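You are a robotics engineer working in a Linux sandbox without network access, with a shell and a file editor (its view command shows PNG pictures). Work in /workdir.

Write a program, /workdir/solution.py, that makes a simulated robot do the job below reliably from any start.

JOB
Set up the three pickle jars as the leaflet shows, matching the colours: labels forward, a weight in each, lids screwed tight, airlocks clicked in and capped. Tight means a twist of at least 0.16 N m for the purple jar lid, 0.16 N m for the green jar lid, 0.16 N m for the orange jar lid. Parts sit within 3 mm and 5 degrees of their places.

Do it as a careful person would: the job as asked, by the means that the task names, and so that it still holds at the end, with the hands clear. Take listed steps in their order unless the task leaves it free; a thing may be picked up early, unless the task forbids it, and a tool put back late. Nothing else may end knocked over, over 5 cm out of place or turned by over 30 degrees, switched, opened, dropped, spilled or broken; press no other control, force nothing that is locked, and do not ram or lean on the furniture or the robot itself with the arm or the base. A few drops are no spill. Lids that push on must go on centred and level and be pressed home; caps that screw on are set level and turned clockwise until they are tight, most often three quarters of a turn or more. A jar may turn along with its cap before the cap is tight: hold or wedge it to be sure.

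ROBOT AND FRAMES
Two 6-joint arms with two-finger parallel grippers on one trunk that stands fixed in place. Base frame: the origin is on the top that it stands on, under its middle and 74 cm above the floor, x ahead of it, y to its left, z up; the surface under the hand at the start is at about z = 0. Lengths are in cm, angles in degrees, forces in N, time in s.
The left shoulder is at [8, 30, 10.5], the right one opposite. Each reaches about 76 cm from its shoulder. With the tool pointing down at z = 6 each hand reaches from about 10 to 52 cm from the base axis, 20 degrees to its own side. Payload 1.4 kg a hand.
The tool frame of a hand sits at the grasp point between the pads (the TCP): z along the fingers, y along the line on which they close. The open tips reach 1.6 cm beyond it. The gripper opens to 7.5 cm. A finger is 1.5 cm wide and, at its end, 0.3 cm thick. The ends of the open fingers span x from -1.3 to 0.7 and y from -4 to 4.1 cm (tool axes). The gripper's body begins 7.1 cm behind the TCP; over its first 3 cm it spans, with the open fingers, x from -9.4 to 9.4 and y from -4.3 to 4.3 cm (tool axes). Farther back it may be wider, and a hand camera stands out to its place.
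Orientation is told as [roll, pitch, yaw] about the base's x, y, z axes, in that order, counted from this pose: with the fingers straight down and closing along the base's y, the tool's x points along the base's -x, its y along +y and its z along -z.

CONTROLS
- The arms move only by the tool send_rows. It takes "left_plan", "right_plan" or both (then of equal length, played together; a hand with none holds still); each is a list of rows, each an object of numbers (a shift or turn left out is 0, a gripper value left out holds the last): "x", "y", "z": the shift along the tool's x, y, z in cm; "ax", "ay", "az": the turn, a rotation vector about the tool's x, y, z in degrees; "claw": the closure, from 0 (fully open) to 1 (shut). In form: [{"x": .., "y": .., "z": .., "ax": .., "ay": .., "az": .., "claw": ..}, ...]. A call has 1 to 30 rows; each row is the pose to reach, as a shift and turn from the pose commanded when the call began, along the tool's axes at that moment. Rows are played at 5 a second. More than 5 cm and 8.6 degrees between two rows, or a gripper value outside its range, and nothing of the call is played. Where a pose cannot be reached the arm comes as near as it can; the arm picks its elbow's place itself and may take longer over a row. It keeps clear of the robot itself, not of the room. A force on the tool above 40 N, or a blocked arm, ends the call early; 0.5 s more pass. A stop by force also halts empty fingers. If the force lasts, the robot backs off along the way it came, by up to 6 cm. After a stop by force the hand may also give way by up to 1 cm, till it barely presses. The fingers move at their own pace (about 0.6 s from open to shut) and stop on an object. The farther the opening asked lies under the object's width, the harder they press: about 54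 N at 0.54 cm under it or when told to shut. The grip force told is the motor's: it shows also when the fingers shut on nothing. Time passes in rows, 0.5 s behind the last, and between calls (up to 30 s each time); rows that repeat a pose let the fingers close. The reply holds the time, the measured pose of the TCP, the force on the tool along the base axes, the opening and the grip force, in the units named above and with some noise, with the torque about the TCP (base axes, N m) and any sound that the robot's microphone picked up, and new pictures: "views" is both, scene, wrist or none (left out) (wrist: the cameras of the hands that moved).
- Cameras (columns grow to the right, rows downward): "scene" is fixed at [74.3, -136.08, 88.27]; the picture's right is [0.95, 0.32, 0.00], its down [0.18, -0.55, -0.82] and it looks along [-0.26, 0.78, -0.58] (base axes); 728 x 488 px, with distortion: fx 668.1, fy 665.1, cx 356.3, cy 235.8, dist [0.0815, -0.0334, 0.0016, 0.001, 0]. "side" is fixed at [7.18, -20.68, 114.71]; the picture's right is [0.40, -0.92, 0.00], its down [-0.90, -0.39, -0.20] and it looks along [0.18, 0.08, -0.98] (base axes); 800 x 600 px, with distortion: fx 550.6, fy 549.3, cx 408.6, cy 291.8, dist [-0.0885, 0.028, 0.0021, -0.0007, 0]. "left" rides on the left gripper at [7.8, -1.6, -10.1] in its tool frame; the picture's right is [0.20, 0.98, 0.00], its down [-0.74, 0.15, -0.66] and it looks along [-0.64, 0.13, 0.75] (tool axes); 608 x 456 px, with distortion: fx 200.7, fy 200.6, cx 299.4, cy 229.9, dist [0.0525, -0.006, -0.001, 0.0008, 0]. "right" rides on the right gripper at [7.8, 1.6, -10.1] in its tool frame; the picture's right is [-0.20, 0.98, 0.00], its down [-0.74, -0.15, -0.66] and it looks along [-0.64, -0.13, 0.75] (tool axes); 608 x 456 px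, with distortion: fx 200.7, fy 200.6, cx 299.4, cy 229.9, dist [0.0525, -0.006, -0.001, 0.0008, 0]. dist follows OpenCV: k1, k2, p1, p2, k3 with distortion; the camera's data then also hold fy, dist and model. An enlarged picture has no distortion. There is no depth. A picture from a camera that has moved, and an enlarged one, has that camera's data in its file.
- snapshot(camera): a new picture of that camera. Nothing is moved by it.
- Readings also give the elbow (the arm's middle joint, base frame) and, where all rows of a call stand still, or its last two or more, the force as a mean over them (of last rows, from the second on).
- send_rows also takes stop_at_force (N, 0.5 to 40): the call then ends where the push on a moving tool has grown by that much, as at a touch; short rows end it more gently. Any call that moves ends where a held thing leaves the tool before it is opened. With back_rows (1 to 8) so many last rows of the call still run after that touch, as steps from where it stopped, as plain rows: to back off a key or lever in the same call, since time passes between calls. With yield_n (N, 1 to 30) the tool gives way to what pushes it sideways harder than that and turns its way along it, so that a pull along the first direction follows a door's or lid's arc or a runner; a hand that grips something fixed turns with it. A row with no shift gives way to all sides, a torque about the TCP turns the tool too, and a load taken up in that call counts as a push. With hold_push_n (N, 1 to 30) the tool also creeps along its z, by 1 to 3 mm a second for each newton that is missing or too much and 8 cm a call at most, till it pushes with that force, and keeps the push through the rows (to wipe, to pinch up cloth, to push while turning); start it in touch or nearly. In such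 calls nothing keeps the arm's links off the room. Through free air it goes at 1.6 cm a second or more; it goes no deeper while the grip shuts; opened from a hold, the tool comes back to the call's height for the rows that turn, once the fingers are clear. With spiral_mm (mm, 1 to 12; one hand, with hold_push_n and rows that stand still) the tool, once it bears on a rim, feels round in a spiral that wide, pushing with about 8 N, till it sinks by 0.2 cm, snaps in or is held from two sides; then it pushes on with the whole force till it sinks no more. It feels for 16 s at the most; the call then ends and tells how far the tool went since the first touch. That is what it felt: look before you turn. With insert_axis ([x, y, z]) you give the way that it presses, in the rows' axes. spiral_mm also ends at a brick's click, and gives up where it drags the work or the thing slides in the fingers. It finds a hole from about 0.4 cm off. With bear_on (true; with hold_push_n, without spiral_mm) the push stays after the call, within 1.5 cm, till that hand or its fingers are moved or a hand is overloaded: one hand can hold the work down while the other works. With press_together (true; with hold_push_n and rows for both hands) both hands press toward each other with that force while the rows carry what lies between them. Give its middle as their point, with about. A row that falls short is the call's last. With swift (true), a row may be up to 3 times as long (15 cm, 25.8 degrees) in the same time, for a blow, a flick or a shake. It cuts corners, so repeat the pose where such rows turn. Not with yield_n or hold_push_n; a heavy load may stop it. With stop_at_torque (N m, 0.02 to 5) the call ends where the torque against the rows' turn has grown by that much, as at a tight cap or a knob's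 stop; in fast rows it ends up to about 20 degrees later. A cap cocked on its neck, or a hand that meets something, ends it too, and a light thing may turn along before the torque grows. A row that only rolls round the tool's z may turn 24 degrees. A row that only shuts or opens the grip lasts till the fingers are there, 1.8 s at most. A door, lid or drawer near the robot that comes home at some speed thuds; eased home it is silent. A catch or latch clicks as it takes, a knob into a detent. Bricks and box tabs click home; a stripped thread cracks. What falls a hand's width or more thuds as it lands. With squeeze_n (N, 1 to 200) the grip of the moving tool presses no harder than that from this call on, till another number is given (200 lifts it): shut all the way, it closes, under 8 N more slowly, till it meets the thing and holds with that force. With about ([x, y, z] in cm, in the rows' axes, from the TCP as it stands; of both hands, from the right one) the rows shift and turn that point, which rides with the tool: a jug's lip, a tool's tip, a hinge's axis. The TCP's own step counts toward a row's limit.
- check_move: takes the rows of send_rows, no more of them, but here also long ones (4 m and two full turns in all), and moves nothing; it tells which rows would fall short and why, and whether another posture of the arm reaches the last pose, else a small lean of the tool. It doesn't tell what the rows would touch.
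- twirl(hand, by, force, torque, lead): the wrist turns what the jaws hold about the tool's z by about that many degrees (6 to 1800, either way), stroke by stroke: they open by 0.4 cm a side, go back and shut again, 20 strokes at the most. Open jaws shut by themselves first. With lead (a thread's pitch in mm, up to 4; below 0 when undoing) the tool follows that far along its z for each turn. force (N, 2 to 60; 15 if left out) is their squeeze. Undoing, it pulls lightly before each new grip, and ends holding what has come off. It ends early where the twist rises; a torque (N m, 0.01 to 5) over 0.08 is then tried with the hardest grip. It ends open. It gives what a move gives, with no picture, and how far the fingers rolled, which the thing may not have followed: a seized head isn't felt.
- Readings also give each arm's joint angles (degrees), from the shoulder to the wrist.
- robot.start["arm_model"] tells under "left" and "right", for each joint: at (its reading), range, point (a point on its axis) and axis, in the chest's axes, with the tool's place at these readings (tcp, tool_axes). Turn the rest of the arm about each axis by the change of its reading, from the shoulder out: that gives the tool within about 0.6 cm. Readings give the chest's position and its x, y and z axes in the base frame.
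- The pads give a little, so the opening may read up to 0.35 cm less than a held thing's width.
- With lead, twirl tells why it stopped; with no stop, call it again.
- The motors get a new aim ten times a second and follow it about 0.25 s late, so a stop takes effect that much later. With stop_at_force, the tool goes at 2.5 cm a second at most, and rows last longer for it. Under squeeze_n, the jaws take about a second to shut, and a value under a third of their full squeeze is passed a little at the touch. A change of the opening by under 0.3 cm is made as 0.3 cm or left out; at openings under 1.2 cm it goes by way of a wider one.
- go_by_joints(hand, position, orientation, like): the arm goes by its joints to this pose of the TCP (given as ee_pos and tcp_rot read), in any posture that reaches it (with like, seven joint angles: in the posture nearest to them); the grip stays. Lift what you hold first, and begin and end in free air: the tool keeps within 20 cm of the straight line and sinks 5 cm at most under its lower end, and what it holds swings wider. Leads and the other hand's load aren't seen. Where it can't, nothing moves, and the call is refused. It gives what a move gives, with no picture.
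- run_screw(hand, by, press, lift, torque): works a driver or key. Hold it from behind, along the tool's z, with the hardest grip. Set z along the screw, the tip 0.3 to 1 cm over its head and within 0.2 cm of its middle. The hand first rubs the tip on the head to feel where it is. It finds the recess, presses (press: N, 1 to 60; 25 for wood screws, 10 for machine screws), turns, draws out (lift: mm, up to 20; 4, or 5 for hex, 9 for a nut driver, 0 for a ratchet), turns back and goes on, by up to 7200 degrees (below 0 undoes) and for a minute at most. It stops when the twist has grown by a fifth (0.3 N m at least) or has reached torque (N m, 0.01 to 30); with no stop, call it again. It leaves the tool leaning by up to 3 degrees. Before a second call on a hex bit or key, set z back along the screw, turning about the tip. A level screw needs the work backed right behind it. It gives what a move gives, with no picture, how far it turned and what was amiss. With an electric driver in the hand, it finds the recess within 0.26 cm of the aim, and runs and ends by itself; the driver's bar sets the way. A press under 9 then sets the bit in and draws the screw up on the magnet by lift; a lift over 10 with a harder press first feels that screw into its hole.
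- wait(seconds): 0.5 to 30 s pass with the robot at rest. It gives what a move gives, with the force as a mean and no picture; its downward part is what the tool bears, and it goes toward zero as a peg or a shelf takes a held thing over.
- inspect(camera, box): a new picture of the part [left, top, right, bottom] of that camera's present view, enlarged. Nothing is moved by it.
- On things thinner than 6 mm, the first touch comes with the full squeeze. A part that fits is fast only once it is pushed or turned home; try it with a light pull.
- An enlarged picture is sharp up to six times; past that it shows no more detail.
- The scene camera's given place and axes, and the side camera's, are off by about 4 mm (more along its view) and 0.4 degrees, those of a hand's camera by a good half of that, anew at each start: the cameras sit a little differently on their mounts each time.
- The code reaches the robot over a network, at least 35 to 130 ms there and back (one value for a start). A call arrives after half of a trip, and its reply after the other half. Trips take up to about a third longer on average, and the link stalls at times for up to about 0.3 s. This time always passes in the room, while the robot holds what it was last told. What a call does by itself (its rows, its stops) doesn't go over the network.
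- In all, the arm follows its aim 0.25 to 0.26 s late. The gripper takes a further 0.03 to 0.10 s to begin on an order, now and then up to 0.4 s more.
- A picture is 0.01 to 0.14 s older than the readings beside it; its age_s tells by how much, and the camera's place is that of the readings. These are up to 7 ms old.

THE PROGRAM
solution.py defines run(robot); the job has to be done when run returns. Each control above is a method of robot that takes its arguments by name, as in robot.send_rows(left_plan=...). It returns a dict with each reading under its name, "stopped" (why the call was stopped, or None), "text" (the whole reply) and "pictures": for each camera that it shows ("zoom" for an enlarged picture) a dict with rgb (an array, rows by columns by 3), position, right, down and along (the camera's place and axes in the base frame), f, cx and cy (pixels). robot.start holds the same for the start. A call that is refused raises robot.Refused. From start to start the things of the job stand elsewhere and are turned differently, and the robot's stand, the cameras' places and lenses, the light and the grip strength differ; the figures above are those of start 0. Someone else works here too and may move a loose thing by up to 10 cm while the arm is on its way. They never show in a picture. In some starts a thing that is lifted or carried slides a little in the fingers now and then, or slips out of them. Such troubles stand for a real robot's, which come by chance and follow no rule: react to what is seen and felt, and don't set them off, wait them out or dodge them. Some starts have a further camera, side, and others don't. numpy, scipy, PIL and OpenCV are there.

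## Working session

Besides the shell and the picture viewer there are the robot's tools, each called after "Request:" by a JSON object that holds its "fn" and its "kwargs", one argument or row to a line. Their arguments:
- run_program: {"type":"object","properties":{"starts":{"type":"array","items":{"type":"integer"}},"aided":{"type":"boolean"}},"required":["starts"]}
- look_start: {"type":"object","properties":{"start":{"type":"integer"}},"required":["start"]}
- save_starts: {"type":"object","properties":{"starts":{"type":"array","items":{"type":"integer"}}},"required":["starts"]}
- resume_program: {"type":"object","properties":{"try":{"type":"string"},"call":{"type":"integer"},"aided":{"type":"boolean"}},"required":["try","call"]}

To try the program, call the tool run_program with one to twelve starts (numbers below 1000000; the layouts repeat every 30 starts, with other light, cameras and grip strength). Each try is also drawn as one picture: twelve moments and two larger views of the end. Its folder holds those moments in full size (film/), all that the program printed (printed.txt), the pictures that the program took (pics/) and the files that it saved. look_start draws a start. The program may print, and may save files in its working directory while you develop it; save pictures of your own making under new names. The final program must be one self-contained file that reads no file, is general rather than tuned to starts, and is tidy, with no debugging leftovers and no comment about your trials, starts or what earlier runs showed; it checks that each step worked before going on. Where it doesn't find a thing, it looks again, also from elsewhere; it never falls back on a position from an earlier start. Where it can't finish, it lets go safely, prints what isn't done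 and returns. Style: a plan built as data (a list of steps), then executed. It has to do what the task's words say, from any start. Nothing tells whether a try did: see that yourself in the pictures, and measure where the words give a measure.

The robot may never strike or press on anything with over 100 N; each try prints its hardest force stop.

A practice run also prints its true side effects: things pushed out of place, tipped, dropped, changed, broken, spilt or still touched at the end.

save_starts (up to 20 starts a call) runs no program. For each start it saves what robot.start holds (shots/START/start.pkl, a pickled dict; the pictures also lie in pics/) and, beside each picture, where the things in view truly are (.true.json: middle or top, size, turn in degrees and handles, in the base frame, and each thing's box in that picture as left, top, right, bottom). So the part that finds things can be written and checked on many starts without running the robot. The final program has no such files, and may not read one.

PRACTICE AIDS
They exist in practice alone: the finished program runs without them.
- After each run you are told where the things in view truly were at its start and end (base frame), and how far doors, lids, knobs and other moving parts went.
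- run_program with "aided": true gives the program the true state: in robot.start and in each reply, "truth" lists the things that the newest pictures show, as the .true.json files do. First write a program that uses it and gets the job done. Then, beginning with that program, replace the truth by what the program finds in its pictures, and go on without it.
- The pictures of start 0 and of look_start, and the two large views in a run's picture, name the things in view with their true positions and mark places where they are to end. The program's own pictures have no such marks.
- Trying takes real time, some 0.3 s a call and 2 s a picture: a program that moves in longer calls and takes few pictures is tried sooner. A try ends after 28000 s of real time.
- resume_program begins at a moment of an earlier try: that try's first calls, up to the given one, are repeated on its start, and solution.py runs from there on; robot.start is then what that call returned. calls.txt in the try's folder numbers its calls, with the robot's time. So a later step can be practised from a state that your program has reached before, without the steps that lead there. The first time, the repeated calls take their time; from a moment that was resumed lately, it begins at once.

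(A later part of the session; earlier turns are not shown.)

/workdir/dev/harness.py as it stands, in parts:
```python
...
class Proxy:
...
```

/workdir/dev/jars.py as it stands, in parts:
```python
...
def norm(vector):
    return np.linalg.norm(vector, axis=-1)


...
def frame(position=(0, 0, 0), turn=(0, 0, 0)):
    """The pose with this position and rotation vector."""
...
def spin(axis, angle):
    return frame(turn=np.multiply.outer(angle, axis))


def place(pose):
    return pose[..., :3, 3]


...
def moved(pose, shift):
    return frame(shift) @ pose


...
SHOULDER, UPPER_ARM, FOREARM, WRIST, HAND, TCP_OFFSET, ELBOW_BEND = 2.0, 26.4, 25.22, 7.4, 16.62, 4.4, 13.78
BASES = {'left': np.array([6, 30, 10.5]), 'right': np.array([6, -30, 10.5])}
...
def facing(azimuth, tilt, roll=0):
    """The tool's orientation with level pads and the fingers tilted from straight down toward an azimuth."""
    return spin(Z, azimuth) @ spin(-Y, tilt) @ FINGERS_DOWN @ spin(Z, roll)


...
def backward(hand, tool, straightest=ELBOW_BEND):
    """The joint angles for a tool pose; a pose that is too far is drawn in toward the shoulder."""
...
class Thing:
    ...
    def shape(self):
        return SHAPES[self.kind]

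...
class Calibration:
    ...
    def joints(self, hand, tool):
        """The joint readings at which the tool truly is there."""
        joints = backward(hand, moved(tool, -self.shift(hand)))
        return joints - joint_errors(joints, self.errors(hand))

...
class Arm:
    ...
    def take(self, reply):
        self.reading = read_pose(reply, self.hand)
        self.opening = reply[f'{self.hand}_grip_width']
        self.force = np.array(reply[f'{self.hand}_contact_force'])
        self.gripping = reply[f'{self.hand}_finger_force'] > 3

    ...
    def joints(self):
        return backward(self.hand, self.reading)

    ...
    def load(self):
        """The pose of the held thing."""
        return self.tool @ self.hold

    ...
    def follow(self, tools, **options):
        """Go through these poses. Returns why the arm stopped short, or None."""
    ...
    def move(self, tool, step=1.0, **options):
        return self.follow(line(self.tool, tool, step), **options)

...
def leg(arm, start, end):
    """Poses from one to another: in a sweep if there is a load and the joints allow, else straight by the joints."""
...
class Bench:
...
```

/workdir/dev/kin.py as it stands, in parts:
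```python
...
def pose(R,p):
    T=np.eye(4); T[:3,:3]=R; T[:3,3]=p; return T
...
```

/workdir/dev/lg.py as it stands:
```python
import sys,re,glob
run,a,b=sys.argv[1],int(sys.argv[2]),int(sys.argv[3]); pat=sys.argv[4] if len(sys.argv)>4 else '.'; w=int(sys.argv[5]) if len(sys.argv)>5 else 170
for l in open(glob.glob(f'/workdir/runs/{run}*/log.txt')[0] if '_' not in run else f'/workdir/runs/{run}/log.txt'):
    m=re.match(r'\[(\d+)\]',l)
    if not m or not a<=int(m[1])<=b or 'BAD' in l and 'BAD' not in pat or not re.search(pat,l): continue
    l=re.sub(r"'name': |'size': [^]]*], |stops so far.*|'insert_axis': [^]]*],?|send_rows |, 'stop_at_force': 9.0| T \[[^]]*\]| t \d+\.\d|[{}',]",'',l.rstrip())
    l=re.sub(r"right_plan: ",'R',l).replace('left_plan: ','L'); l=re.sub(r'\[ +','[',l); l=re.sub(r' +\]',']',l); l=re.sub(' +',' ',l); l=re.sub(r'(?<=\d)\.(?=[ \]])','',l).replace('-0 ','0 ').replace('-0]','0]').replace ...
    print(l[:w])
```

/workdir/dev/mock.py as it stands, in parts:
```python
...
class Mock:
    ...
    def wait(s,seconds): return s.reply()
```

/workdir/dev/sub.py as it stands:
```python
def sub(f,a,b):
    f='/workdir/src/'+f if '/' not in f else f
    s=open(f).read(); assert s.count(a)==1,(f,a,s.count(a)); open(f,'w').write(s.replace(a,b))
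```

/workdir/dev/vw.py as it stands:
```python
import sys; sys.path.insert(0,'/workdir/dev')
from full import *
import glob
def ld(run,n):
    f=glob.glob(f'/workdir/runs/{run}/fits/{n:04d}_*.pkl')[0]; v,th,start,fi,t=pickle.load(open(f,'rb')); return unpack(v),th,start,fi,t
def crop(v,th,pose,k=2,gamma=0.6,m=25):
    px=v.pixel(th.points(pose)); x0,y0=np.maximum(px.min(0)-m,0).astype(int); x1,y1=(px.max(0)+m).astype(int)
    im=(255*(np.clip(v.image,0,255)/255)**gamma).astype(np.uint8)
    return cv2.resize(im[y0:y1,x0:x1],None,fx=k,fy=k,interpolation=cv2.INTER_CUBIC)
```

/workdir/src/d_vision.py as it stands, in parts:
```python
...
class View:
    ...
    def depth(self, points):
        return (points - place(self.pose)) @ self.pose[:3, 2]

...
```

View /tmp/m.png

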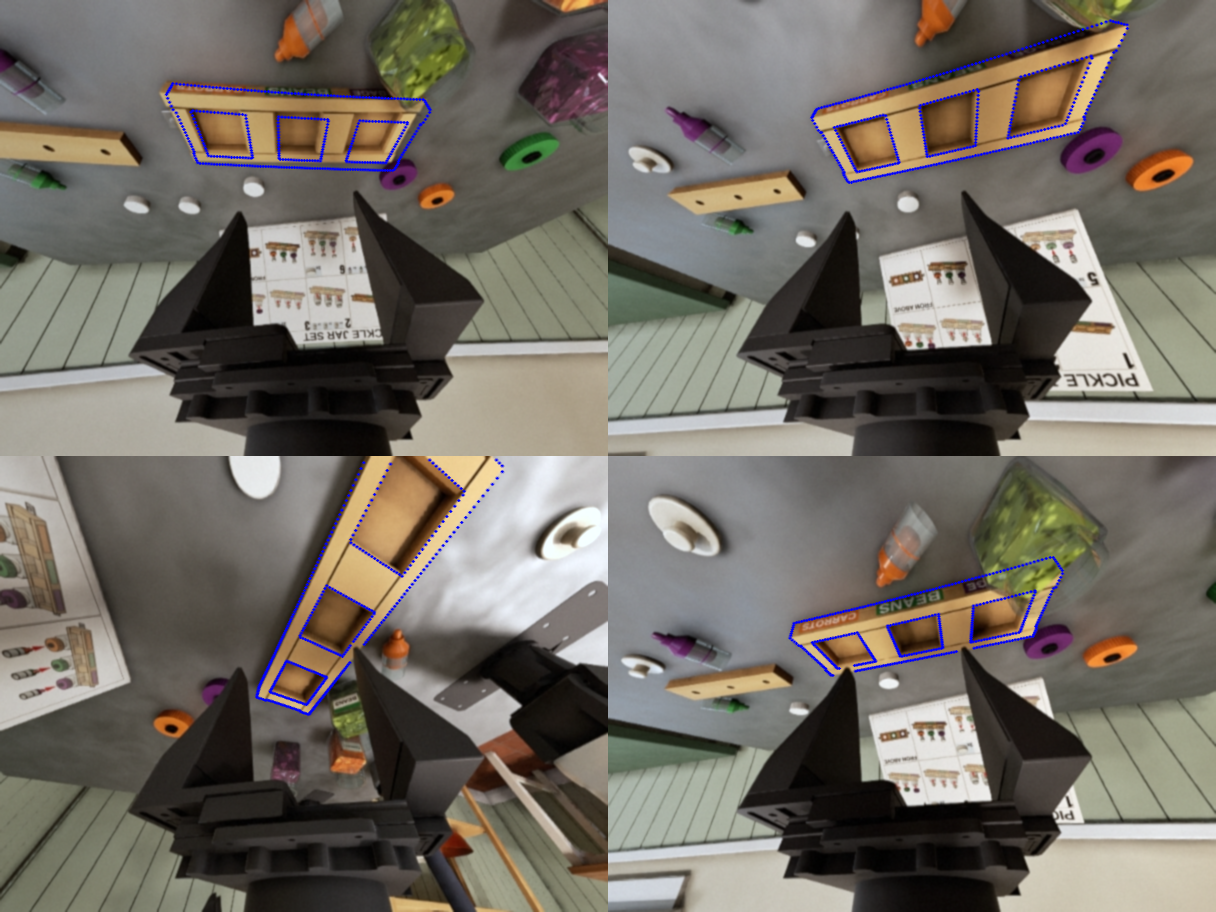

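```bash
cd /workdir/dev && cat > t2.py <<'EOF'
from vw import *
rows=collections.defaultdict(list)
for r in ('025_start0','025_start4','025_start7','025_start29'):
    by=collections.defaultdict(dict)
    for fn in sorted(glob.glob(f'/workdir/runs/{r}/fits/*identify*.pkl')):
        v,th,s,f,t=pickle.load(open(fn,'rb')); c=int(fn.split('/')[-1][:4]); piece,least=TELLING[th.kind]
        m=(f.quality+f.by_piece[piece])/2-least if f.in_sight>0.45 else -1
        e=norm((place(f.pose@frame(th.shape.middle*Z))-t['centre'])[:2]) if t else 99
        by[c][th.kind]=(m,e,v.depth(place(f.pose)),v.pose[2,2],place(f.pose)[:2].round(0))
    seen=set()
    for c,d in by.items():
        k=min(d,key=lambda k:d[k][1]); true=k if d[k][1]<2.3 else 'none'
        eye='side' if d[k][3]<-0.9 and d[k][2]>70 else 'scene' if d[k][2]>100 else 'hand'
        key=(true,eye,tuple(d[k][4]//3))
        if key in seen: continue
        seen.add(key)
        rows[('white' if 'cap' in d else 'col',true,eye)].append({k:v[0] for k,v in d.items()})
for key in sorted(rows):
    ks=('weight','cap') if key[0]=='white' else ('jar','lid','airlock')
    R=rows[key]
    if key[1]=='none': print(key,len(R),{k:np.sort([d.get(k,-1) for d in R])[::-1][:8].round(2).tolist() for k in ks})
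    else: print(key,' '.join('/'.join('%.0f'%(100*d.get(k,-1)) for k in ks) for d in R))
EOF
python t2.py
```

```text
('col', 'airlock', 'hand') -27/-100/30 -100/-100/7 -28/-40/31 -24/-42/25
('col', 'airlock', 'scene') -19/-40/14
('col', 'airlock', 'side') -27/-42/33 -24/-43/27 -27/-40/24 -100/-100/-100 -25/-41/31 -100/-100/-100 -11/-42/30 -28/-42/21 -19/-43/22 -24/-100/22 -24/-42/32 -100/-100/-100 -27/-42/30
('col', 'jar', 'scene') 15/-29/-19 12/-27/-8 7/-37/-11
('col', 'jar', 'side') 0/-25/-21 33/-23/-14 24/-29/-21 9/-28/-26 15/-30/-20 -1/-33/-17 11/-33/-16 -5/-30/-24 20/-29/-21 19/-32/-14 -14/-24/-25 43/-29/-15
('col', 'lid', 'hand') -21/-4/-15 -32/-100/1 -26/32/-7 -20/-41/-30 -1/-100/-4 -6/-100/-4
('col', 'lid', 'side') -10/38/-22 -10/49/-31 -7/41/-30 -9/28/-26 -13/50/-20 -14/43/-24 -13/40/-25 -14/46/-24 -19/49/-26 -13/39/-25 -15/48/-23 -16/50/-23
('col', 'none', 'hand') 52 {'jar': [-0.06, -0.1, -0.11, -0.12, -0.12, -0.13, -0.13, -0.15], 'lid': [-0.28, -0.31, -0.36, -0.36, -0.36, -0.37, -0.37, -0.38], 'airlock': [0.05, 0.03, 0.02, 0.02, 0.02, -0.04, -0.04, -0.09]}
('col', 'none', 'scene') 7 {'jar': [-0.12, -0.16, -1.0, -1.0, -1.0, -1.0, -1.0], 'lid': [-1, -1, -1, -1, -1, -1, -1], 'airlock': [-0.06, -0.1, -0.13, -0.14, -0.17, -1.0, -1.0]}
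('col', 'none', 'side') 19 {'jar': [-0.12, -0.24, -0.27, -0.27, -1.0, -1.0, -1.0, -1.0], 'lid': [-0.31, -0.44, -0.45, -1.0, -1.0, -1.0, -1.0, -1.0], 'airlock': [-0.15, -0.16, -0.16, -0.18, -0.19, -0.19, -0.19, -0.21]}
('white', 'cap', 'hand') -15/16
('white', 'cap', 'scene') -15/20 -15/19
('white', 'cap', 'side') -17/29 -19/23 -13/24 -18/29 -20/33 -18/28 -17/29 -19/17 -17/29
('white', 'none', 'hand') 7 {'weight': [-0.05, -0.11, -0.11, -0.31, -1.0, -1.0, -1.0], 'cap': [-0.19, -0.2, -0.22, -0.28, -1.0, -1.0, -1.0]}
('white', 'none', 'scene') 36 {'weight': [0.02, -0.08, -0.08, -0.11, -0.11, -0.12, -0.16, -0.19], 'cap': [-0.1, -0.13, -0.14, -0.17, -0.17, -0.19, -0.23, -0.23]}
('white', 'none', 'side') 40 {'weight': [-0.16, -0.21, -0.21, -0.22, -0.23, -0.23, -0.23, -0.25], 'cap': [-0.18, -0.23, -0.23, -0.25, -0.25, -0.25, -0.26, -0.27]}
('white', 'weight', 'hand') 37/-6 31/-2
('white', 'weight', 'scene') 30/-9 34/2 33/-2 44/11
('white', 'weight', 'side') 28/10 20/14 6/7 19/8 14/23 19/24 16/3 20/4 12/7
```

```bash
cd /workdir/dev && python lg.py 025_start0 60 500 '==|!!| NO |~|STOP' 160 | grep -v "identify\|== search\|== recover" | head -90
```

```text
[70] == lay_out
[72] == drag purple airlock@[71.28 -60.46 1.47] Drag(right cost 9.3 gain [-2.33 2.33 0] tilt 62)
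[82] ~ purple airlock [70.7 -60.4 1.5] -> [70.3 -58.6 1.5] yaw -75.0 175.0 tilt 90
[85] == drag purple airlock@[71.07 -58.83 1.47] Drag(right cost 13.4 gain [-1.69 0.17 0] tilt 56)
[95] ~ purple airlock [70.3 -58.6 1.5] -> [69.0 -58.3 1.5] yaw 175.0 174.0 tilt 90
[98] == drag purple airlock@[69.9 -58.41 1.47] Drag(right cost 12.6 gain [-1.69 0.19 0] tilt 56)
[107] ~ purple airlock [69.0 -58.3 1.5] -> [67.4 -58.0 1.5] yaw 174.0 174.0 tilt 90
[110] == drag purple airlock@[68.31 -57.95 1.47] Drag(right cost 11.3 gain [-1.69 0.19 0] tilt 50)
[119] ~ purple airlock [67.4 -58.0 1.5] -> [65.9 -57.7 1.5] yaw 174.0 -7.0 tilt 90
[122] == drag purple airlock@[66.81 -57.62 1.47] Drag(right cost 10.2 gain [-1.69 0.22 0] tilt 50)
[131] ~ purple airlock [65.9 -57.7 1.5] -> [64.4 -57.4 1.5] yaw -7.0 -8.0 tilt 90
[134] == drag purple airlock@[65.35 -57.4 1.47] Drag(right cost 9.3 gain [-1.68 0.24 0] tilt 50)
[143] ~ purple airlock [64.4 -57.4 1.5] -> [63.0 -57.0 1.5] yaw -8.0 -9.0 tilt 90
[146] == drag purple airlock@[63.9 -56.97 1.47] Drag(right cost 8.4 gain [-1.68 0.26 0] tilt 50)
[155] ~ purple airlock [63.0 -57.0 1.5] -> [61.4 -56.5 1.5] yaw -9.0 171.0 tilt 90
[158] == drag purple airlock@[62.29 -56.54 1.47] Drag(right cost 7.1 gain [-1.68 0.28 0] tilt 50)
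[167] ~ purple airlock [61.4 -56.5 1.5] -> [60.0 -56.2 1.5] yaw 171.0 170.0 tilt 90
[170] == drag purple airlock@[60.89 -56.34 1.47] Drag(right cost 6.5 gain [-1.67 0.31 0] tilt 50)
[179] ~ purple airlock [60.0 -56.2 1.5] -> [58.4 -55.7 1.5] yaw 170.0 169.0 tilt 90
[182] == drag purple airlock@[59.32 -55.7 1.47] Drag(right cost 5.5 gain [-1.67 0.32 0] tilt 50)
[191] ~ purple airlock [58.4 -55.7 1.5] -> [56.9 -55.4 1.5] yaw 169.0 169.0 tilt 90
[194] == pick purple airlock@[57.82 -55.41 1.47] Move(right cost 5.2 final to [21.68 2.9 1.48] tilts [18.04 1])
[209] == put_down right arr(1 4 4)
[219] ~ purple airlock [19.2 -0.4 3.9] -> [19.0 -0.3 1.5] yaw 149.0 150.0 tilt 90
[221] == drag orange airlock@[77.12 -48.58 1.49] Drag(right cost 28.4 gain [-2.98 -1.41 0] tilt 70)
[235] ~ orange airlock [76.5 -48.5 1.5] -> [76.6 -48.8 1.5] yaw -142.0 -52.0 tilt 90
[235] ~ airlock stand [65.8 -41.0 0.9] -> [65.1 -41.5 0.9] yaw -45.0 -45.0 tilt 0
[235] m orange airlock NO q 0.23 vis 1.00 moved [0.1 3.3 0.7 0.6 -2 0.2] at [71.68 -48.1 1.64] lean 91.0 err [-4.92 0.7 0.14] tilt 90 yaw -52.0 -141 right
[235] == lose orange airlock@[74.29 -50.21 1.49]
[235] !! lose the orange airlock is no longer where it was
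[235] !! drag the orange airlock is no longer where it was
[235] !! lay_out the orange airlock is no longer where it was
[248] == lay_out
[251] == drag orange airlock@[77.24 -48.94 1.55] Drag(right cost 16.4 gain [-2.99 -1.4 0] tilt 70)
[261] ~ orange airlock [76.6 -48.8 1.5] -> [76.5 -48.8 1.5] yaw -52.0 -53.0 tilt 90
[261] ~ airlock stand [65.1 -41.5 0.9] -> [61.9 -42.7 0.9] yaw -45.0 -46.0 tilt 0
[263] == drag orange airlock@[77.12 -49.23 1.55] Drag(right cost 16.0 gain [-2.99 -1.39 0] tilt 70)
[273] ~ airlock stand [61.9 -42.7 0.9] -> [58.9 -43.6 0.9] yaw -46.0 -48.0 tilt 0
[275] == drag orange airlock@[77.17 -49.23 1.55] Drag(right cost 16.0 gain [-2.99 -1.39 0] tilt 70)
[284] ~ orange airlock [76.5 -48.8 1.5] -> [75.1 -49.6 1.5] yaw -53.0 -51.0 tilt 90
[284] ~ airlock stand [58.9 -43.6 0.9] -> [57.4 -43.9 0.9] yaw -48.0 -56.0 tilt 0
[286] == drag orange airlock@[75.92 -49.89 1.55] Drag(right cost 14.6 gain [-3.01 -1.35 0] tilt 70)
[295] ~ pickle weight [53.6 -46.8 1.2] -> [53.3 -47.0 1.2] yaw 169.0 169.0 tilt 0
[295] ~ orange airlock [75.1 -49.6 1.5] -> [72.5 -50.9 1.5] yaw -51.0 131.0 tilt 90
[295] ~ airlock stand [57.4 -43.9 0.9] -> [56.7 -44.4 0.9] yaw -56.0 -63.0 tilt 0
[298] == drag orange airlock@[73.33 -51.01 1.55] Drag(right cost 9.5 gain [-3.22 -0.72 0] tilt 56)
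[307] ~ orange airlock [72.5 -50.9 1.5] -> [70.2 -51.9 1.5] yaw 131.0 143.0 tilt 90
[309] == clear_for orange airlock@[71.05 -51.9 1.55] Drag(right cost 10.1 gain [-1.36 1.02 0] tilt 50) [stand@[66.58 -40.84 0.9]]
[311] == pick stand@[66.58 -40.84 0.9] Move(right cost 3.0 final to [68 -40 0] tilts [45 45])
[316] m stand NO q 0.00 vis 0.82 moved [0 0 0 0 0 0] at [66.58 -40.84 0.9] lean 0.0 err [9.88 3.56 0] tilt 0 yaw -63.0 135 right
[316] == lose stand@[66.58 -40.84 0.9]
[316] !! lose the stand is no longer where it was
[316] !! pick the stand is no longer where it was
[316] !! clear_for the stand is no longer where it was
[316] !! lay_out the stand is no longer where it was
[322] == lay_out
[325] == drag orange airlock@[71.05 -51.9 1.55] Drag(right cost 27.2 gain [-1.36 1.02 0] tilt 50)
[336] ~ orange airlock [70.2 -51.9 1.5] -> [68.2 -50.6 1.5] yaw 143.0 145.0 tilt 90
[338] == drag orange airlock@[69.15 -50.51 1.55] Drag(right cost 27.2 gain [-1.38 0.99 0] tilt 50)
[347] ~ orange airlock [68.2 -50.6 1.5] -> [67.1 -49.8 1.5] yaw 145.0 145.0 tilt 90
[349] == drag orange airlock@[67.95 -49.99 1.55] Drag(right cost 27.2 gain [-1.38 0.99 0] tilt 50)
[358] ~ orange airlock [67.1 -49.8 1.5] -> [66.0 -49.1 1.5] yaw 145.0 -35.0 tilt 90
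[360] == clear_for orange airlock@[66.83 -49.26 1.55] Drag(right cost 6.9 gain [-3.05 -1.26 0] tilt 62) [stand@[57.36 -44.35 0.89]]
[362] == clear_for stand@[57.36 -44.35 0.89] Move(right cost 1.9 final to [52 -44 0] tilts [25 25]) [weight@[53.99 -46.9 0.98]]
[364] == pick weight@[53.99 -46.9 0.98] Move(right cost 2.1 final to [48 -56 0] tilts [19.97 20])
[373] == put_down right arr(1 4 4)
[381] ~ pickle weight [47.2 -55.8 4.0] -> [47.1 -55.9 1.2] yaw 110.0 109.0 tilt 0
[383] == pick stand@[57.36 -44.35 0.89] Move(right cost 1.9 final to [52 -44 0] tilts [25 25])
[397] == put_down right arr(1 4 4)
[405] ~ airlock stand [51.3 -44.1 4.0] -> [51.2 -43.9 0.9] yaw 30.0 30.0 tilt 0
[407] == drag orange airlock@[66.83 -49.26 1.55] Drag(right cost 6.9 gain [-1.36 1.02 0] tilt 50)
[417] ~ orange airlock [66.0 -49.1 1.5] -> [65.9 -49.3 1.5] yaw -35.0 -35.0 tilt 90
[419] == drag orange airlock@[66.84 -49.42 1.55] Drag(right cost 6.9 gain [-1.38 0.99 0] tilt 50)
[428] ~ orange airlock [65.9 -49.3 1.5] -> [64.8 -48.6 1.5] yaw -35.0 -34.0 tilt 90
[430] == drag orange airlock@[65.72 -48.64 1.55] Drag(right cost 6.3 gain [-1.4 0.96 0] tilt 50)
[439] ~ orange airlock [64.8 -48.6 1.5] -> [63.7 -47.8 1.5] yaw -34.0 -34.0 tilt 90
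[442] == drag orange airlock@[64.65 -47.79 1.55] Drag(right cost 5.8 gain [-1.4 0.96 0] tilt 50)
[451] ~ orange airlock [63.7 -47.8 1.5] -> [62.3 -46.9 1.5] yaw -34.0 146.0 tilt 90
[454] == drag orange airlock@[63.21 -47.03 1.55] Drag(right cost 4.4 gain [-3.03 -1.31 0] tilt 50)
[463] ~ orange airlock [62.3 -46.9 1.5] -> [59.9 -48.1 1.5] yaw 146.0 160.0 tilt 90
[465] == drag orange airlock@[60.64 -48.2 1.55] Drag(right cost 4.6 gain [-1.57 0.64 0] tilt 50)
[473] ~ orange airlock [59.9 -48.1 1.5] -> [58.7 -47.6 1.5] yaw 160.0 160.0 tilt 90
[475] == pick orange airlock@[59.64 -47.7 1.55] Move(right cost 3.6 final to [21.1 -38.33 1.48] tilts [18 1])
[486] == put_down right arr(1 4 4)
[493] ~ orange airlock [23.3 -39.9 4.6] -> [23.6 -39.7 1.5] yaw -121.0 -120.0 tilt 90
[493] == seat_jar orange
[493] == put_in jar orange
[497] m orange jar NO q 0.85 vis 0.03 moved [-0.2 0.5 0 0 0 0.1] at [27.7 -26.49 4.54] lean 0.2 err [0.6 0.71 -0.16] tilt 0 yaw -179.0 0 scene labels [0 0 0 0]
```

```bash
cd /workdir/dev && python lg.py 025_start0 221 262 '.' 150 | grep -v "identify" | head -48; python lg.py 025_start4 0 400 '!!|~' 150 | head -24
```

```text
[221] == drag orange airlock@[77.12 -48.58 1.49] Drag(right cost 28.4 gain [-2.98 -1.41 0] tilt 70)
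[222] R2 pos [19.28 -1.46 7.61] F [0.32 0.35 -0.25] w 0.0 33.9
[223] R30 pos [59.9 -7.41 16.74] F [-5.5 -1.8 -2.3] w 0.0 34.0
[224] R23 pos [77.58 -47.7 5.89] F [-0.7 0.7 1.3] w 0.0 33.7
[225] R1 pos [77.21 -47.87 5.55] F [2.5 -1.5 -0.6] w 0.0 33.7
[226] m orange airlock ok q 0.61 vis 1.00 moved [0.6 -0.2 0 1.7 0.2 -2.4] at [77.28 -48.8 2.15] lean 89.1 err [0.78 -0.3 0.65] tilt 90 yaw -142.0 -141
[227] R3 pos [77.64 -48.4 4.95] F [-3.8 1.4 0.2] w 0.0 33.8
[228] R2 pos [77.68 -48.38 4.34] F [-2.8 0.9 0.7] w 0.0 33.2
[229] R1 pos [77.4 -48.25 3.55] F [6.9 -2.8 -1.8] w 0.0 33.6
[230] R1 pos [77.5 -48.22 3.99] F [5.7 -1.8 -1.4] w 0.0 33.6
[231] R6 hold_push_n: 2 pos [77.68 -48.26 3.17] F [-1.25 0.17 0.8] w 0.0 33.6
[232] R14 hold_push_n: 2 pos [74.76 -49.6 3.03] F [4.5 0.4 3.3] w 0.0 33.9
[233] R4 pos [74.35 -49.94 4.48] F [-0.1 0.6 -1.0] w 0.0 34.0
[234] R3 pos [74.74 -49.85 6.73] F [2.2 -1.1 -1.2] w 0.0 34.1
[235] ~ orange airlock [76.5 -48.5 1.5] -> [76.6 -48.8 1.5] yaw -142.0 -52.0 tilt 90
[235] ~ airlock stand [65.8 -41.0 0.9] -> [65.1 -41.5 0.9] yaw -45.0 -45.0 tilt 0
[235] m orange airlock NO q 0.23 vis 1.00 moved [0.1 3.3 0.7 0.6 -2 0.2] at [71.68 -48.1 1.64] lean 91.0 err [-4.92 0.7 0.14] tilt 90 yaw -52.0 -141 r
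[235] == lose orange airlock@[74.29 -50.21 1.49]
[235] !! lose the orange airlock is no longer where it was
[235] !! drag the orange airlock is no longer where it was
[235] !! lay_out the orange airlock is no longer where it was
[235] == recover
[236] wait seconds: 0.5 pos [74.75 -49.85 6.75] F [1.76 -0.81 -0.85] w 0.0 33.9
[237] wait seconds: 0.5 pos [74.75 -49.85 6.76] F [1.51 -0.88 -0.74] w 0.0 33.8
[238] R2 pos [74.74 -49.73 6.89] F [4.26 -1.88 -0.71] w 1.6 0.1
[239] R4 pos [74.63 -49.82 11.77] F [-3.4 1.5 -0.4] w 1.6 0.1
[239] == search
[248] == lay_out
[250] m weight ok q 0.71 vis 1.00 moved [-0.1 0 0 0 0 0] at [38.65 -55.69 1.18] lean 0.0 err [0.65 0.11 -0.02] tilt 0 yaw -143.0 0 side
[251] == drag orange airlock@[77.24 -48.94 1.55] Drag(right cost 16.4 gain [-2.99 -1.4 0] tilt 70)
[252] R2 pos [74.68 -49.79 12.02] F [-0.38 0.12 -0.69] w 0.0 30.5
[253] R5 pos [77.52 -48.19 6.82] F [-5.3 1.4 0.2] w 0.0 30.6
[254] R1 pos [77.46 -48.41 6.38] F [1.4 0.1 0.9] w 0.0 31.0
[255] m orange airlock ok q 0.62 vis 1.00 moved [0.4 0 -0.1 0.2 0.1 1.2] at [77.37 -48.9 1.97] lean 89.3 err [0.77 -0.1 0.47] tilt 90 yaw -52.0 -142 r
[256] R5 pos [77.58 -48.33 3.72] F [-6.1 1.9 1.2] w 0.0 30.7
[257] R6 hold_push_n: 2 pos [77.79 -48.42 3.13] F [-2.08 0.46 2.23] w 0.0 30.3
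[258] R14 hold_push_n: 2 pos [74.45 -49.99 3.25] F [5.6 -1.3 4.8] w 0.0 30.6
[259] R4 pos [74.21 -49.94 5.6] F [-0.8 -0.6 -1.2] w 0.0 30.6
[260] R2 pos [74.4 -50.08 7.34] F [-4.6 1.6 0.1] w 0.0 30.3
[261] ~ orange airlock [76.6 -48.8 1.5] -> [76.5 -48.8 1.5] yaw -52.0 -53.0 tilt 90
[261] ~ airlock stand [65.1 -41.5 0.9] -> [61.9 -42.7 0.9] yaw -45.0 -46.0 tilt 0
[261] m orange airlock ok q 0.65 vis 1.00 moved [0.5 -0.9 -2.8 -0.5 1 0.1] at [77.12 -49.23 2.05] lean 88.3 err [0.62 -0.43 0.55] tilt 90 yaw -53.0 -1
[102] ~ orange airlock [67.3 -51.2 1.5] -> [65.2 -49.0 1.5] yaw 118.0 -159.0 tilt 90
[113] ~ orange airlock [65.2 -49.0 1.5] -> [63.1 -49.2 1.5] yaw -159.0 -161.0 tilt 90
[124] ~ orange airlock [63.1 -49.2 1.5] -> [61.2 -46.7 1.5] yaw -161.0 -171.0 tilt 90
[136] ~ orange airlock [61.2 -46.7 1.5] -> [61.1 -46.7 1.5] yaw -171.0 -171.0 tilt 90
[136] !! lose the orange airlock is no longer where it was
[136] !! pick the orange airlock is no longer where it was
[136] !! lay_out the orange airlock is no longer where it was
[140] ~ orange airlock [61.1 -46.7 1.5] -> [59.9 -46.8 1.5] yaw -171.0 -172.0 tilt 90
[154] !! drag the right arm did not get there: None
[154] !! lay_out the right arm did not get there: None
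[159] ~ green airlock [70.9 -33.1 1.5] -> [71.1 -33.3 1.5] yaw 9.0 -80.0 tilt 90
[165] !! drag the right arm did not get there: None
[165] !! lay_out the right arm did not get there: None
[170] ~ green airlock [71.1 -33.3 1.5] -> [71.5 -34.3 1.5] yaw -80.0 -77.0 tilt 90
[177] ~ green airlock [71.5 -34.3 1.5] -> [73.1 -41.1 1.5] yaw -77.0 98.0 tilt 90
[177] !! lose the green airlock is no longer where it was
[177] !! drag the green airlock is no longer where it was
[177] !! lay_out the green airlock is no longer where it was
[195] !! pick the right arm did not get there: None
[195] !! clear_for the right arm did not get there: None
[195] !! lay_out the right arm did not get there: None
[199] ~ green airlock [73.1 -41.1 1.5] -> [73.5 -41.0 1.5] yaw 98.0 97.0 tilt 90
[199] ~ airlock stand [62.2 -37.5 0.9] -> [63.2 -37.6 0.9] yaw -45.0 -46.0 tilt 0
[209] ~ green airlock [73.5 -41.0 1.5] -> [74.4 -40.6 1.5] yaw 97.0 92.0 tilt 90
```

```bash
cd /workdir && cp solution.py dev/wrapper_full.py && cat solution.py && cat > solution.py <<'EOF'
import sys; sys.path.insert(0,'/workdir/dev')
from harness import *
from jars import *
def run(robot):
    P=Proxy(robot); B=Bench(P); arm=B.arms['right']; H='right'
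    def pose(bend,tilt,roll,z=16):
        for r in np.arange(80,40,-0.02):
            T=frame(BASES[H]*[1,1,0]+r*spin(Z,-50)[:3,0]+z*Z)@facing(-50,tilt,roll)
            if backward(H,T)[2]-ELBOW_BEND>bend: return T,r
    def err(T):
        e=place(arm.reading)-place(T); o=spin(Z,50)[:3,:3]@e
        return '(%.1f %.1f|%.0f)'%(o[0],o[2],arm.joints[2]-ELBOW_BEND)
    for tilt,roll in ((62,90),(45,0)):
        T0,_=pose(50,tilt,roll)
        arm.follow(leg(arm,arm.tool,T0))
        for bend in (36,30,25,21,17,13,9):
            T,r=pose(bend,tilt,roll); out=[]
            arm.move(T0); arm.follow(leg(arm,arm.tool,T)); out.append(err(T))
            for k in range(2): arm.take(P.wait(seconds=0.5)); out.append(err(T))
            for k in range(2): arm.move(T); out.append('m'+err(T))
            D=moved(T,-3*Z); arm.move(D,0.5,stop_at_force=9); out.append('dn'+err(D)); arm.move(D,0.5,stop_at_force=9); out.append(err(D))
            arm.move(T); out.append('up'+err(T)); arm.move(T); out.append(err(T))
            print(tilt,bend,'r %.1f'%r,*out)
EOF
```

```text
import sys; sys.path.insert(0,'/workdir/dev')
import full
def run(robot): full.run(robot)
```

Request:
{"fn": "run_program", "kwargs": {
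  "starts": [4]
}}

```text
start 4: the program ran to its end; ended at 181 s after 142 calls; force stops 0; side effects: none; picture: runs/026_start4/film.png
truly, at the start (base frame, cm): jar of cabbage middle [11.9, 5.0, 4.7], turned 150.0 degrees; pickle weight middle [52.5, -37.9, 1.2], turned -120.0 degrees; airlock cap middle [53.7, -13.8, 0.8], turned 159.0 degrees; jar of beans middle [12.0, -11.2, 4.7], turned -144.0 degrees; pickle weight middle [57.6, -21.5, 1.2], turned -147.0 degrees; airlock cap middle [27.4, -27.7, 0.8], turned 49.0 degrees; jar of carrots middle [9.4, 16.3, 4.7], turned 119.0 degrees; pickle weight middle [32.2, -41.9, 1.2], turned -66.0 degrees; airlock cap middle [55.5, -59.9, 0.8], turned 8.0 degrees; purple jar lid middle [23.7, -20.7, 1.2], turned 153.0 degrees; purple airlock middle [43.2, -39.6, 1.5], turned 171.0 degrees; green jar lid middle [40.3, -2.0, 1.2], turned -39.0 degrees; green airlock middle [70.9, -33.1, 1.5], turned 9.0 degrees; orange jar lid middle [26.9, 11.7, 1.2], turned 134.0 degrees; orange airlock middle [67.3, -51.2, 1.5], turned 118.0 degrees; airlock stand middle [62.2, -37.5, 0.9], turned -45.0 degrees
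truly, at the end (base frame, cm): jar of cabbage middle [11.9, 5.0, 4.7], turned 150.0 degrees; pickle weight middle [52.5, -37.9, 1.2], turned -120.0 degrees; airlock cap middle [53.7, -13.8, 0.8], turned 159.0 degrees; jar of beans middle [12.0, -11.2, 4.7], turned -144.0 degrees; pickle weight middle [57.6, -21.5, 1.2], turned -147.0 degrees; airlock cap middle [27.4, -27.7, 0.8], turned 49.0 degrees; jar of carrots middle [9.4, 16.3, 4.7], turned 119.0 degrees; pickle weight middle [32.2, -41.9, 1.2], turned -66.0 degrees; airlock cap middle [55.5, -59.9, 0.8], turned 8.0 degrees; purple jar lid middle [23.7, -20.7, 1.2], turned 153.0 degrees; purple airlock middle [43.2, -39.6, 1.5], turned 171.0 degrees; green jar lid middle [40.3, -2.0, 1.2], turned -39.0 degrees; green airlock middle [70.9, -33.1, 1.5], turned 9.0 degrees; orange jar lid middle [26.9, 11.7, 1.2], turned 134.0 degrees; orange airlock middle [67.3, -51.2, 1.5], turned 118.0 degrees; leaflet middle [62.6, 4.7, 13.3], turned -44.0 degrees
62 36 r 69.2 (0.0 0.1|37) (0.0 0.1|37) (0.0 0.1|37) m(-0.0 -0.1|36) m(-0.0 -0.1|36) dn(0.0 0.3|41) (-0.1 -0.3|43) up(0.0 -0.3|36) (0.0 -0.0|36)
62 30 r 70.0 (-0.0 0.3|31) (-0.0 0.4|31) (-0.0 0.4|31) m(0.1 0.0|29) m(-0.0 -0.4|29) dn(-0.2 0.0|38) (0.0 0.3|37) up(0.1 -0.2|30) (0.1 -0.1|30)
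62 25 r 70.5 (-0.0 0.5|26) (-0.0 0.5|26) (-0.0 0.5|26) m(0.0 0.1|25) m(-0.0 -0.2|25) dn(-0.0 -0.0|33) (-0.0 -0.1|33) up(0.1 -0.2|26) (-0.0 -0.0|27)
62 21 r 70.9 (0.0 0.6|20) (0.0 0.6|21) (0.0 0.6|20) m(-0.0 -0.0|22) m(-0.0 -0.1|21) dn(-0.0 -0.0|30) (0.1 -0.1|30) up(0.1 -0.2|22) (0.1 -0.2|21)
62 17 r 71.2 (-0.1 0.7|17) (-0.1 0.4|17) (-0.1 0.4|17) m(-0.1 0.0|18) m(-0.1 -0.1|18) dn(0.1 0.1|27) (0.0 -0.4|28) up(0.1 -0.1|19) (-0.1 0.1|17)
62 13 r 71.5 (-0.1 -0.0|11) (0.0 0.3|10) (0.0 0.3|10) m(0.1 0.6|15) m(0.1 0.2|13) dn(-0.1 -0.2|25) (0.0 0.0|25) up(0.1 -0.2|14) (-0.0 -0.1|15)
62 9 r 71.7 (0.1 1.3|7) (0.1 1.0|9) (0.1 0.9|9) m(0.0 0.2|7) m(-0.0 -0.4|10) dn(-0.1 -0.3|23) (0.0 0.1|24) up(-0.0 -0.8|10) (0.0 0.9|7)
45 36 r 57.8 (-0.3 -0.0|38) (-0.2 0.0|38) (-0.2 0.0|38) m(0.1 0.0|35) m(-0.0 -0.2|36) dn(-0.1 -0.1|46) (-0.0 0.0|46) up(0.1 0.3|36) (0.0 0.0|35)
45 30 r 58.7 (0.0 0.4|30) (0.0 0.4|30) (0.0 0.4|30) m(0.0 -0.1|31) m(-0.0 -0.1|30) dn(-0.2 -0.3|41) (0.0 0.1|41) up(0.1 0.2|31) (-0.0 -0.1|29)
45 25 r 59.3 (-0.1 0.4|25) (-0.1 0.4|25) (-0.1 0.4|25) m(-0.1 -0.1|27) m(0.1 0.1|25) dn(-0.1 -0.3|37) (0.1 0.1|36) up(-0.1 0.1|27) (0.1 0.2|24)
45 21 r 59.7 (0.1 0.4|20) (0.0 0.4|20) (0.0 0.4|21) m(-0.0 -0.4|23) m(0.1 0.4|20) dn(-0.1 -0.4|35) (0.0 -0.0|35) up(0.0 0.4|21) (-0.0 -0.0|20)
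45 17 r 60.0 (0.1 0.4|17) (0.1 0.4|17) (0.1 0.4|17) m(-0.0 -0.3|17) m(-0.0 -0.2|18) dn(0.0 0.1|30) (0.0 -0.1|32) up(0.0 0.4|20) (0.0 0.1|16)
45 13 r 60.3 (-0.2 -0.3|7) (0.0 0.2|5) (-0.1 0.1|7) m(0.3 0.9|15) m(-0.1 -0.2|12) dn(-0.3 -0.6|30) (0.0 0.0|30) up(0.1 0.5|13) (-0.0 -0.1|16)
45 9 r 60.5 (-0.0 0.9|8) (0.0 0.7|8) (0.0 0.7|8) m(0.1 -0.1|11) m(-0.1 -0.3|4) dn(-0.1 0.0|29) (0.1 0.0|29) up(-0.1 -0.1|13) (0.0 0.1|10)
```

```bash
cd /workdir && cp dev/wrapper_full.py solution.py
grep -n "JOINT_LOW =" src/b_robot.py; grep -n "def shift\|def fit_held\|def note_labels" src/*.py; cat dev/mockjob.py dev/mock.py
```

```text
5:JOINT_LOW = np.array([-148, -50, ELBOW_BEND + 26, -88, -88, -118])  # a straighter elbow makes the arm sway
src/d_vision.py:244:    def shift(self, hand, state=None):
src/e_finding.py:109:def fit_held(view, thing, tool, hold):
src/e_finding.py:131:def note_labels(view, jar, found):
src/j_handling.py:44:    def shift(self, thing, goals, extras=0.0):
import sys,time; sys.path.insert(0,'/workdir/dev')
from harness import *
from jars import *
import mock, common, jars
BIG=pickle.load(open('/workdir/dev/big.pkl','rb'))
def true_things(i):
    th=[]
    for j in [i]+([i+30] if i<10 else []):
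      for t in common.truth(j):
        x=from_truth(t)
        if x.kind=='leaflet': continue
        if not any(o.kind==x.kind and o.colour==x.colour and norm(o.middle-x.middle)<1 for o in th): th.append(x)
    return th
class MockJob(Job):
    def say(s,*a): print(*a,file=s.out,flush=True)
    def measure(s,arm,thing,doubt=1.0): return thing.pose
    def measure_held(s,arm): return True
    def sight_rack(s,arm): return s.calibration.rack()
    def review(s,*a): pass
    def search(s): pass
    def read_label(s,jar): return 0
    def confirm(s,*a): pass
    def pick(s,thing,move):
        s.say('   pick',thing,move.arm.hand,'cost %.1f'%move.cost,'final' if move.final else 'via',thing.middle,'->',place(move.end),'tilts',180-lean(move.tools)); s.picks+=1; s.worst=max(s.worst,move.cost)
        return super().pick(thing,move)
    def drag(s,thing,drag):
        s.say('   drag',thing,drag.arm.hand,'cost %.1f'%drag.cost,thing.middle,drag.gain); s.drags+=1
        return super().drag(thing,drag)
    def clear_for(s,thing,action,blockers):
        s.say('   clear for',thing,[str(b) for b in blockers]); s.clears+=1
        return super().clear_for(thing,action,blockers)
    def stroke(s,arm,lid,point):
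        t=super().stroke(arm,lid,point); s.say('   stroke',arm.hand,len(t)*5,'tilt %.0f'%(180-lean(t[0]))); s.short=min(s.short,len(t)*5); return t
    def attempt(s,action):
        def act():
            try: return action()
            except Trouble as e: s.say('   !!',e); s.troubles.append(str(e)); raise
        s.say(getattr(action,'func',action).__name__,getattr(action,'args',''),'calls',s.robot.calls,'cpu %.0f'%(time.process_time()-s.t0))
        return super().attempt(act)
def grip(arm,thing,squeeze): arm.set_opening(thing.shape.grip_width); return True
def bear(arm,most): arm.snaps+=1
ofollow=Arm.follow
def follow(arm,tools,**o):
    if 'stop_at_torque' in o:
        arm.k=getattr(arm,'k',0)+1
        if arm.k%4 in(3,0): return 'torque'
    return ofollow(arm,tools,**o)
Arm.grip=grip; Arm.bear_down=bear; Arm.follow=follow
def setup(i,out=sys.stdout):
    R=mock.Mock(i); B=MockJob(R); B.picks=B.drags=B.clears=B.worst=0; B.short=999; B.out=out; B.troubles=[]; B.t0=time.process_time()
    B.things=true_things(i); d=BIG[i]; cam='scene' if i in(24,) else 'side'
    rack=d[cam].pose; leaf=max((d.get((c,'leaflet')) for c in('side','scene') if d.get((c,'leaflet'))),key=lambda f:f.quality).pose
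    if (place(leaf)-place(rack))@rack[:3,1]<0: rack=rack@spin(Z,180)
    B.calibration.state[-3:]=*place(rack)[:2],bearing(rack[:3,0]); B.things+=[Thing('rack',None,B.calibration.rack()),Thing('leaflet',None,leaf)]
    if not B.find('stand') and d.get((cam,'stand')): B.things.append(Thing('stand',None,d[cam,'stand'].pose))
    B.pockets=dict(zip(COLOURS,POCKETS)); B.fence_in(); return R,B
def one(i):
    with open(f'/tmp/mock{i}.txt','w') as out:
        try:
            R,B=setup(i,out); miss=B.missing()
            for kind,colour in miss: B.things.append(Thing(kind,colour,resting(Thing(kind,colour,np.eye(4)),np.array([[20.+7*len(B.missing()),-45]]),[0])[0,0]))
            B.engage(B.arms['right'])
            with contextlib.redirect_stdout(out): ok=B.execute(B.plan())
            r=f'{i} {"ok" if ok else "FAIL"} missing {len(miss)} calls {R.calls} rows {R.rows} cpu {time.process_time()-B.t0:.0f} picks {B.picks} drags {B.drags} clears {B.clears} worst {B.worst:.1f} stroke {B.short} left {B.arms["left"].calibrated} {B.troubles[:3]}'
        except Exception as e:
            import traceback; traceback.print_exc(file=out); r=f'{i} EXC {e!r}'
    print(r,flush=True)
if __name__=='__main__':
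    from multiprocessing import Pool
    ids=[int(a) for a in sys.argv[1:]] or range(30)
    with Pool(2) as p: list(p.imap_unordered(one,ids))
import numpy as np, copy, jars as J, common
from scipy.spatial.transform import Rotation
class Mock:
    class Refused(Exception): pass
    def __init__(s,i):
        s.start=common.load(i); s.T={h:J.read_pose(s.start,h) for h in J.BASES}; s.w={h:7.5 for h in J.BASES}; s.rows=0; s.calls=0
        s.mount={h:np.linalg.inv(s.T[h])@J.camera_pose(s.start['pictures'][h]) for h in J.BASES}
    def reply(s):
        r={'stopped':None,'text':'','t':s.rows/5+s.calls/2}
        for h,T in s.T.items():
            r[h+'_ee_pos']=T[:3,3].round(2).tolist(); r[h+'_tcp_rot']=Rotation.from_matrix((T@J.FINGERS_DOWN)[:3,:3]).as_euler('xyz',degrees=True).round(1).tolist()
            r[h+'_grip_width']=s.w[h]; r[h+'_contact_force']=[0,0,0]; r[h+'_finger_force']=0
        return r
    def send_rows(s,**kw):
        s.calls+=1
        for h in J.BASES:
            rows=kw.get(h+'_plan')
            if rows:
                assert len(rows)<=30
                v=np.array([[0]*6]+[[r.get(k,0) for k in ('x','y','z','ax','ay','az')] for r in rows]); Ts=s.T[h]@J.frame(v[:,:3],v[:,3:])
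                d=J.between(Ts[:-1],Ts[1:]); assert J.norm(d[:,:3]).max()<=5 and J.norm(d[:,3:]).max()<=8.6,d
                s.T[h]=Ts[-1]; s.rows+=len(rows)
                if 'claw' in rows[-1]: s.w[h]=7.5*(1-rows[-1]['claw'])
        return s.reply()
    def pic(s,cam):
        p=dict(s.start['pictures'][cam])
        if cam in s.T:
            C=s.T[cam]@s.mount[cam]; p.update(position=C[:3,3],right=C[:3,0],down=C[:3,1],along=C[:3,2])
        return p
    def snapshot(s,camera): return dict(s.reply(),pictures={camera:s.pic(camera)})
    def inspect(s,camera,box): return dict(s.reply(),pictures={'zoom':s.pic(camera)})
    def wait(s,seconds): return s.reply()
```

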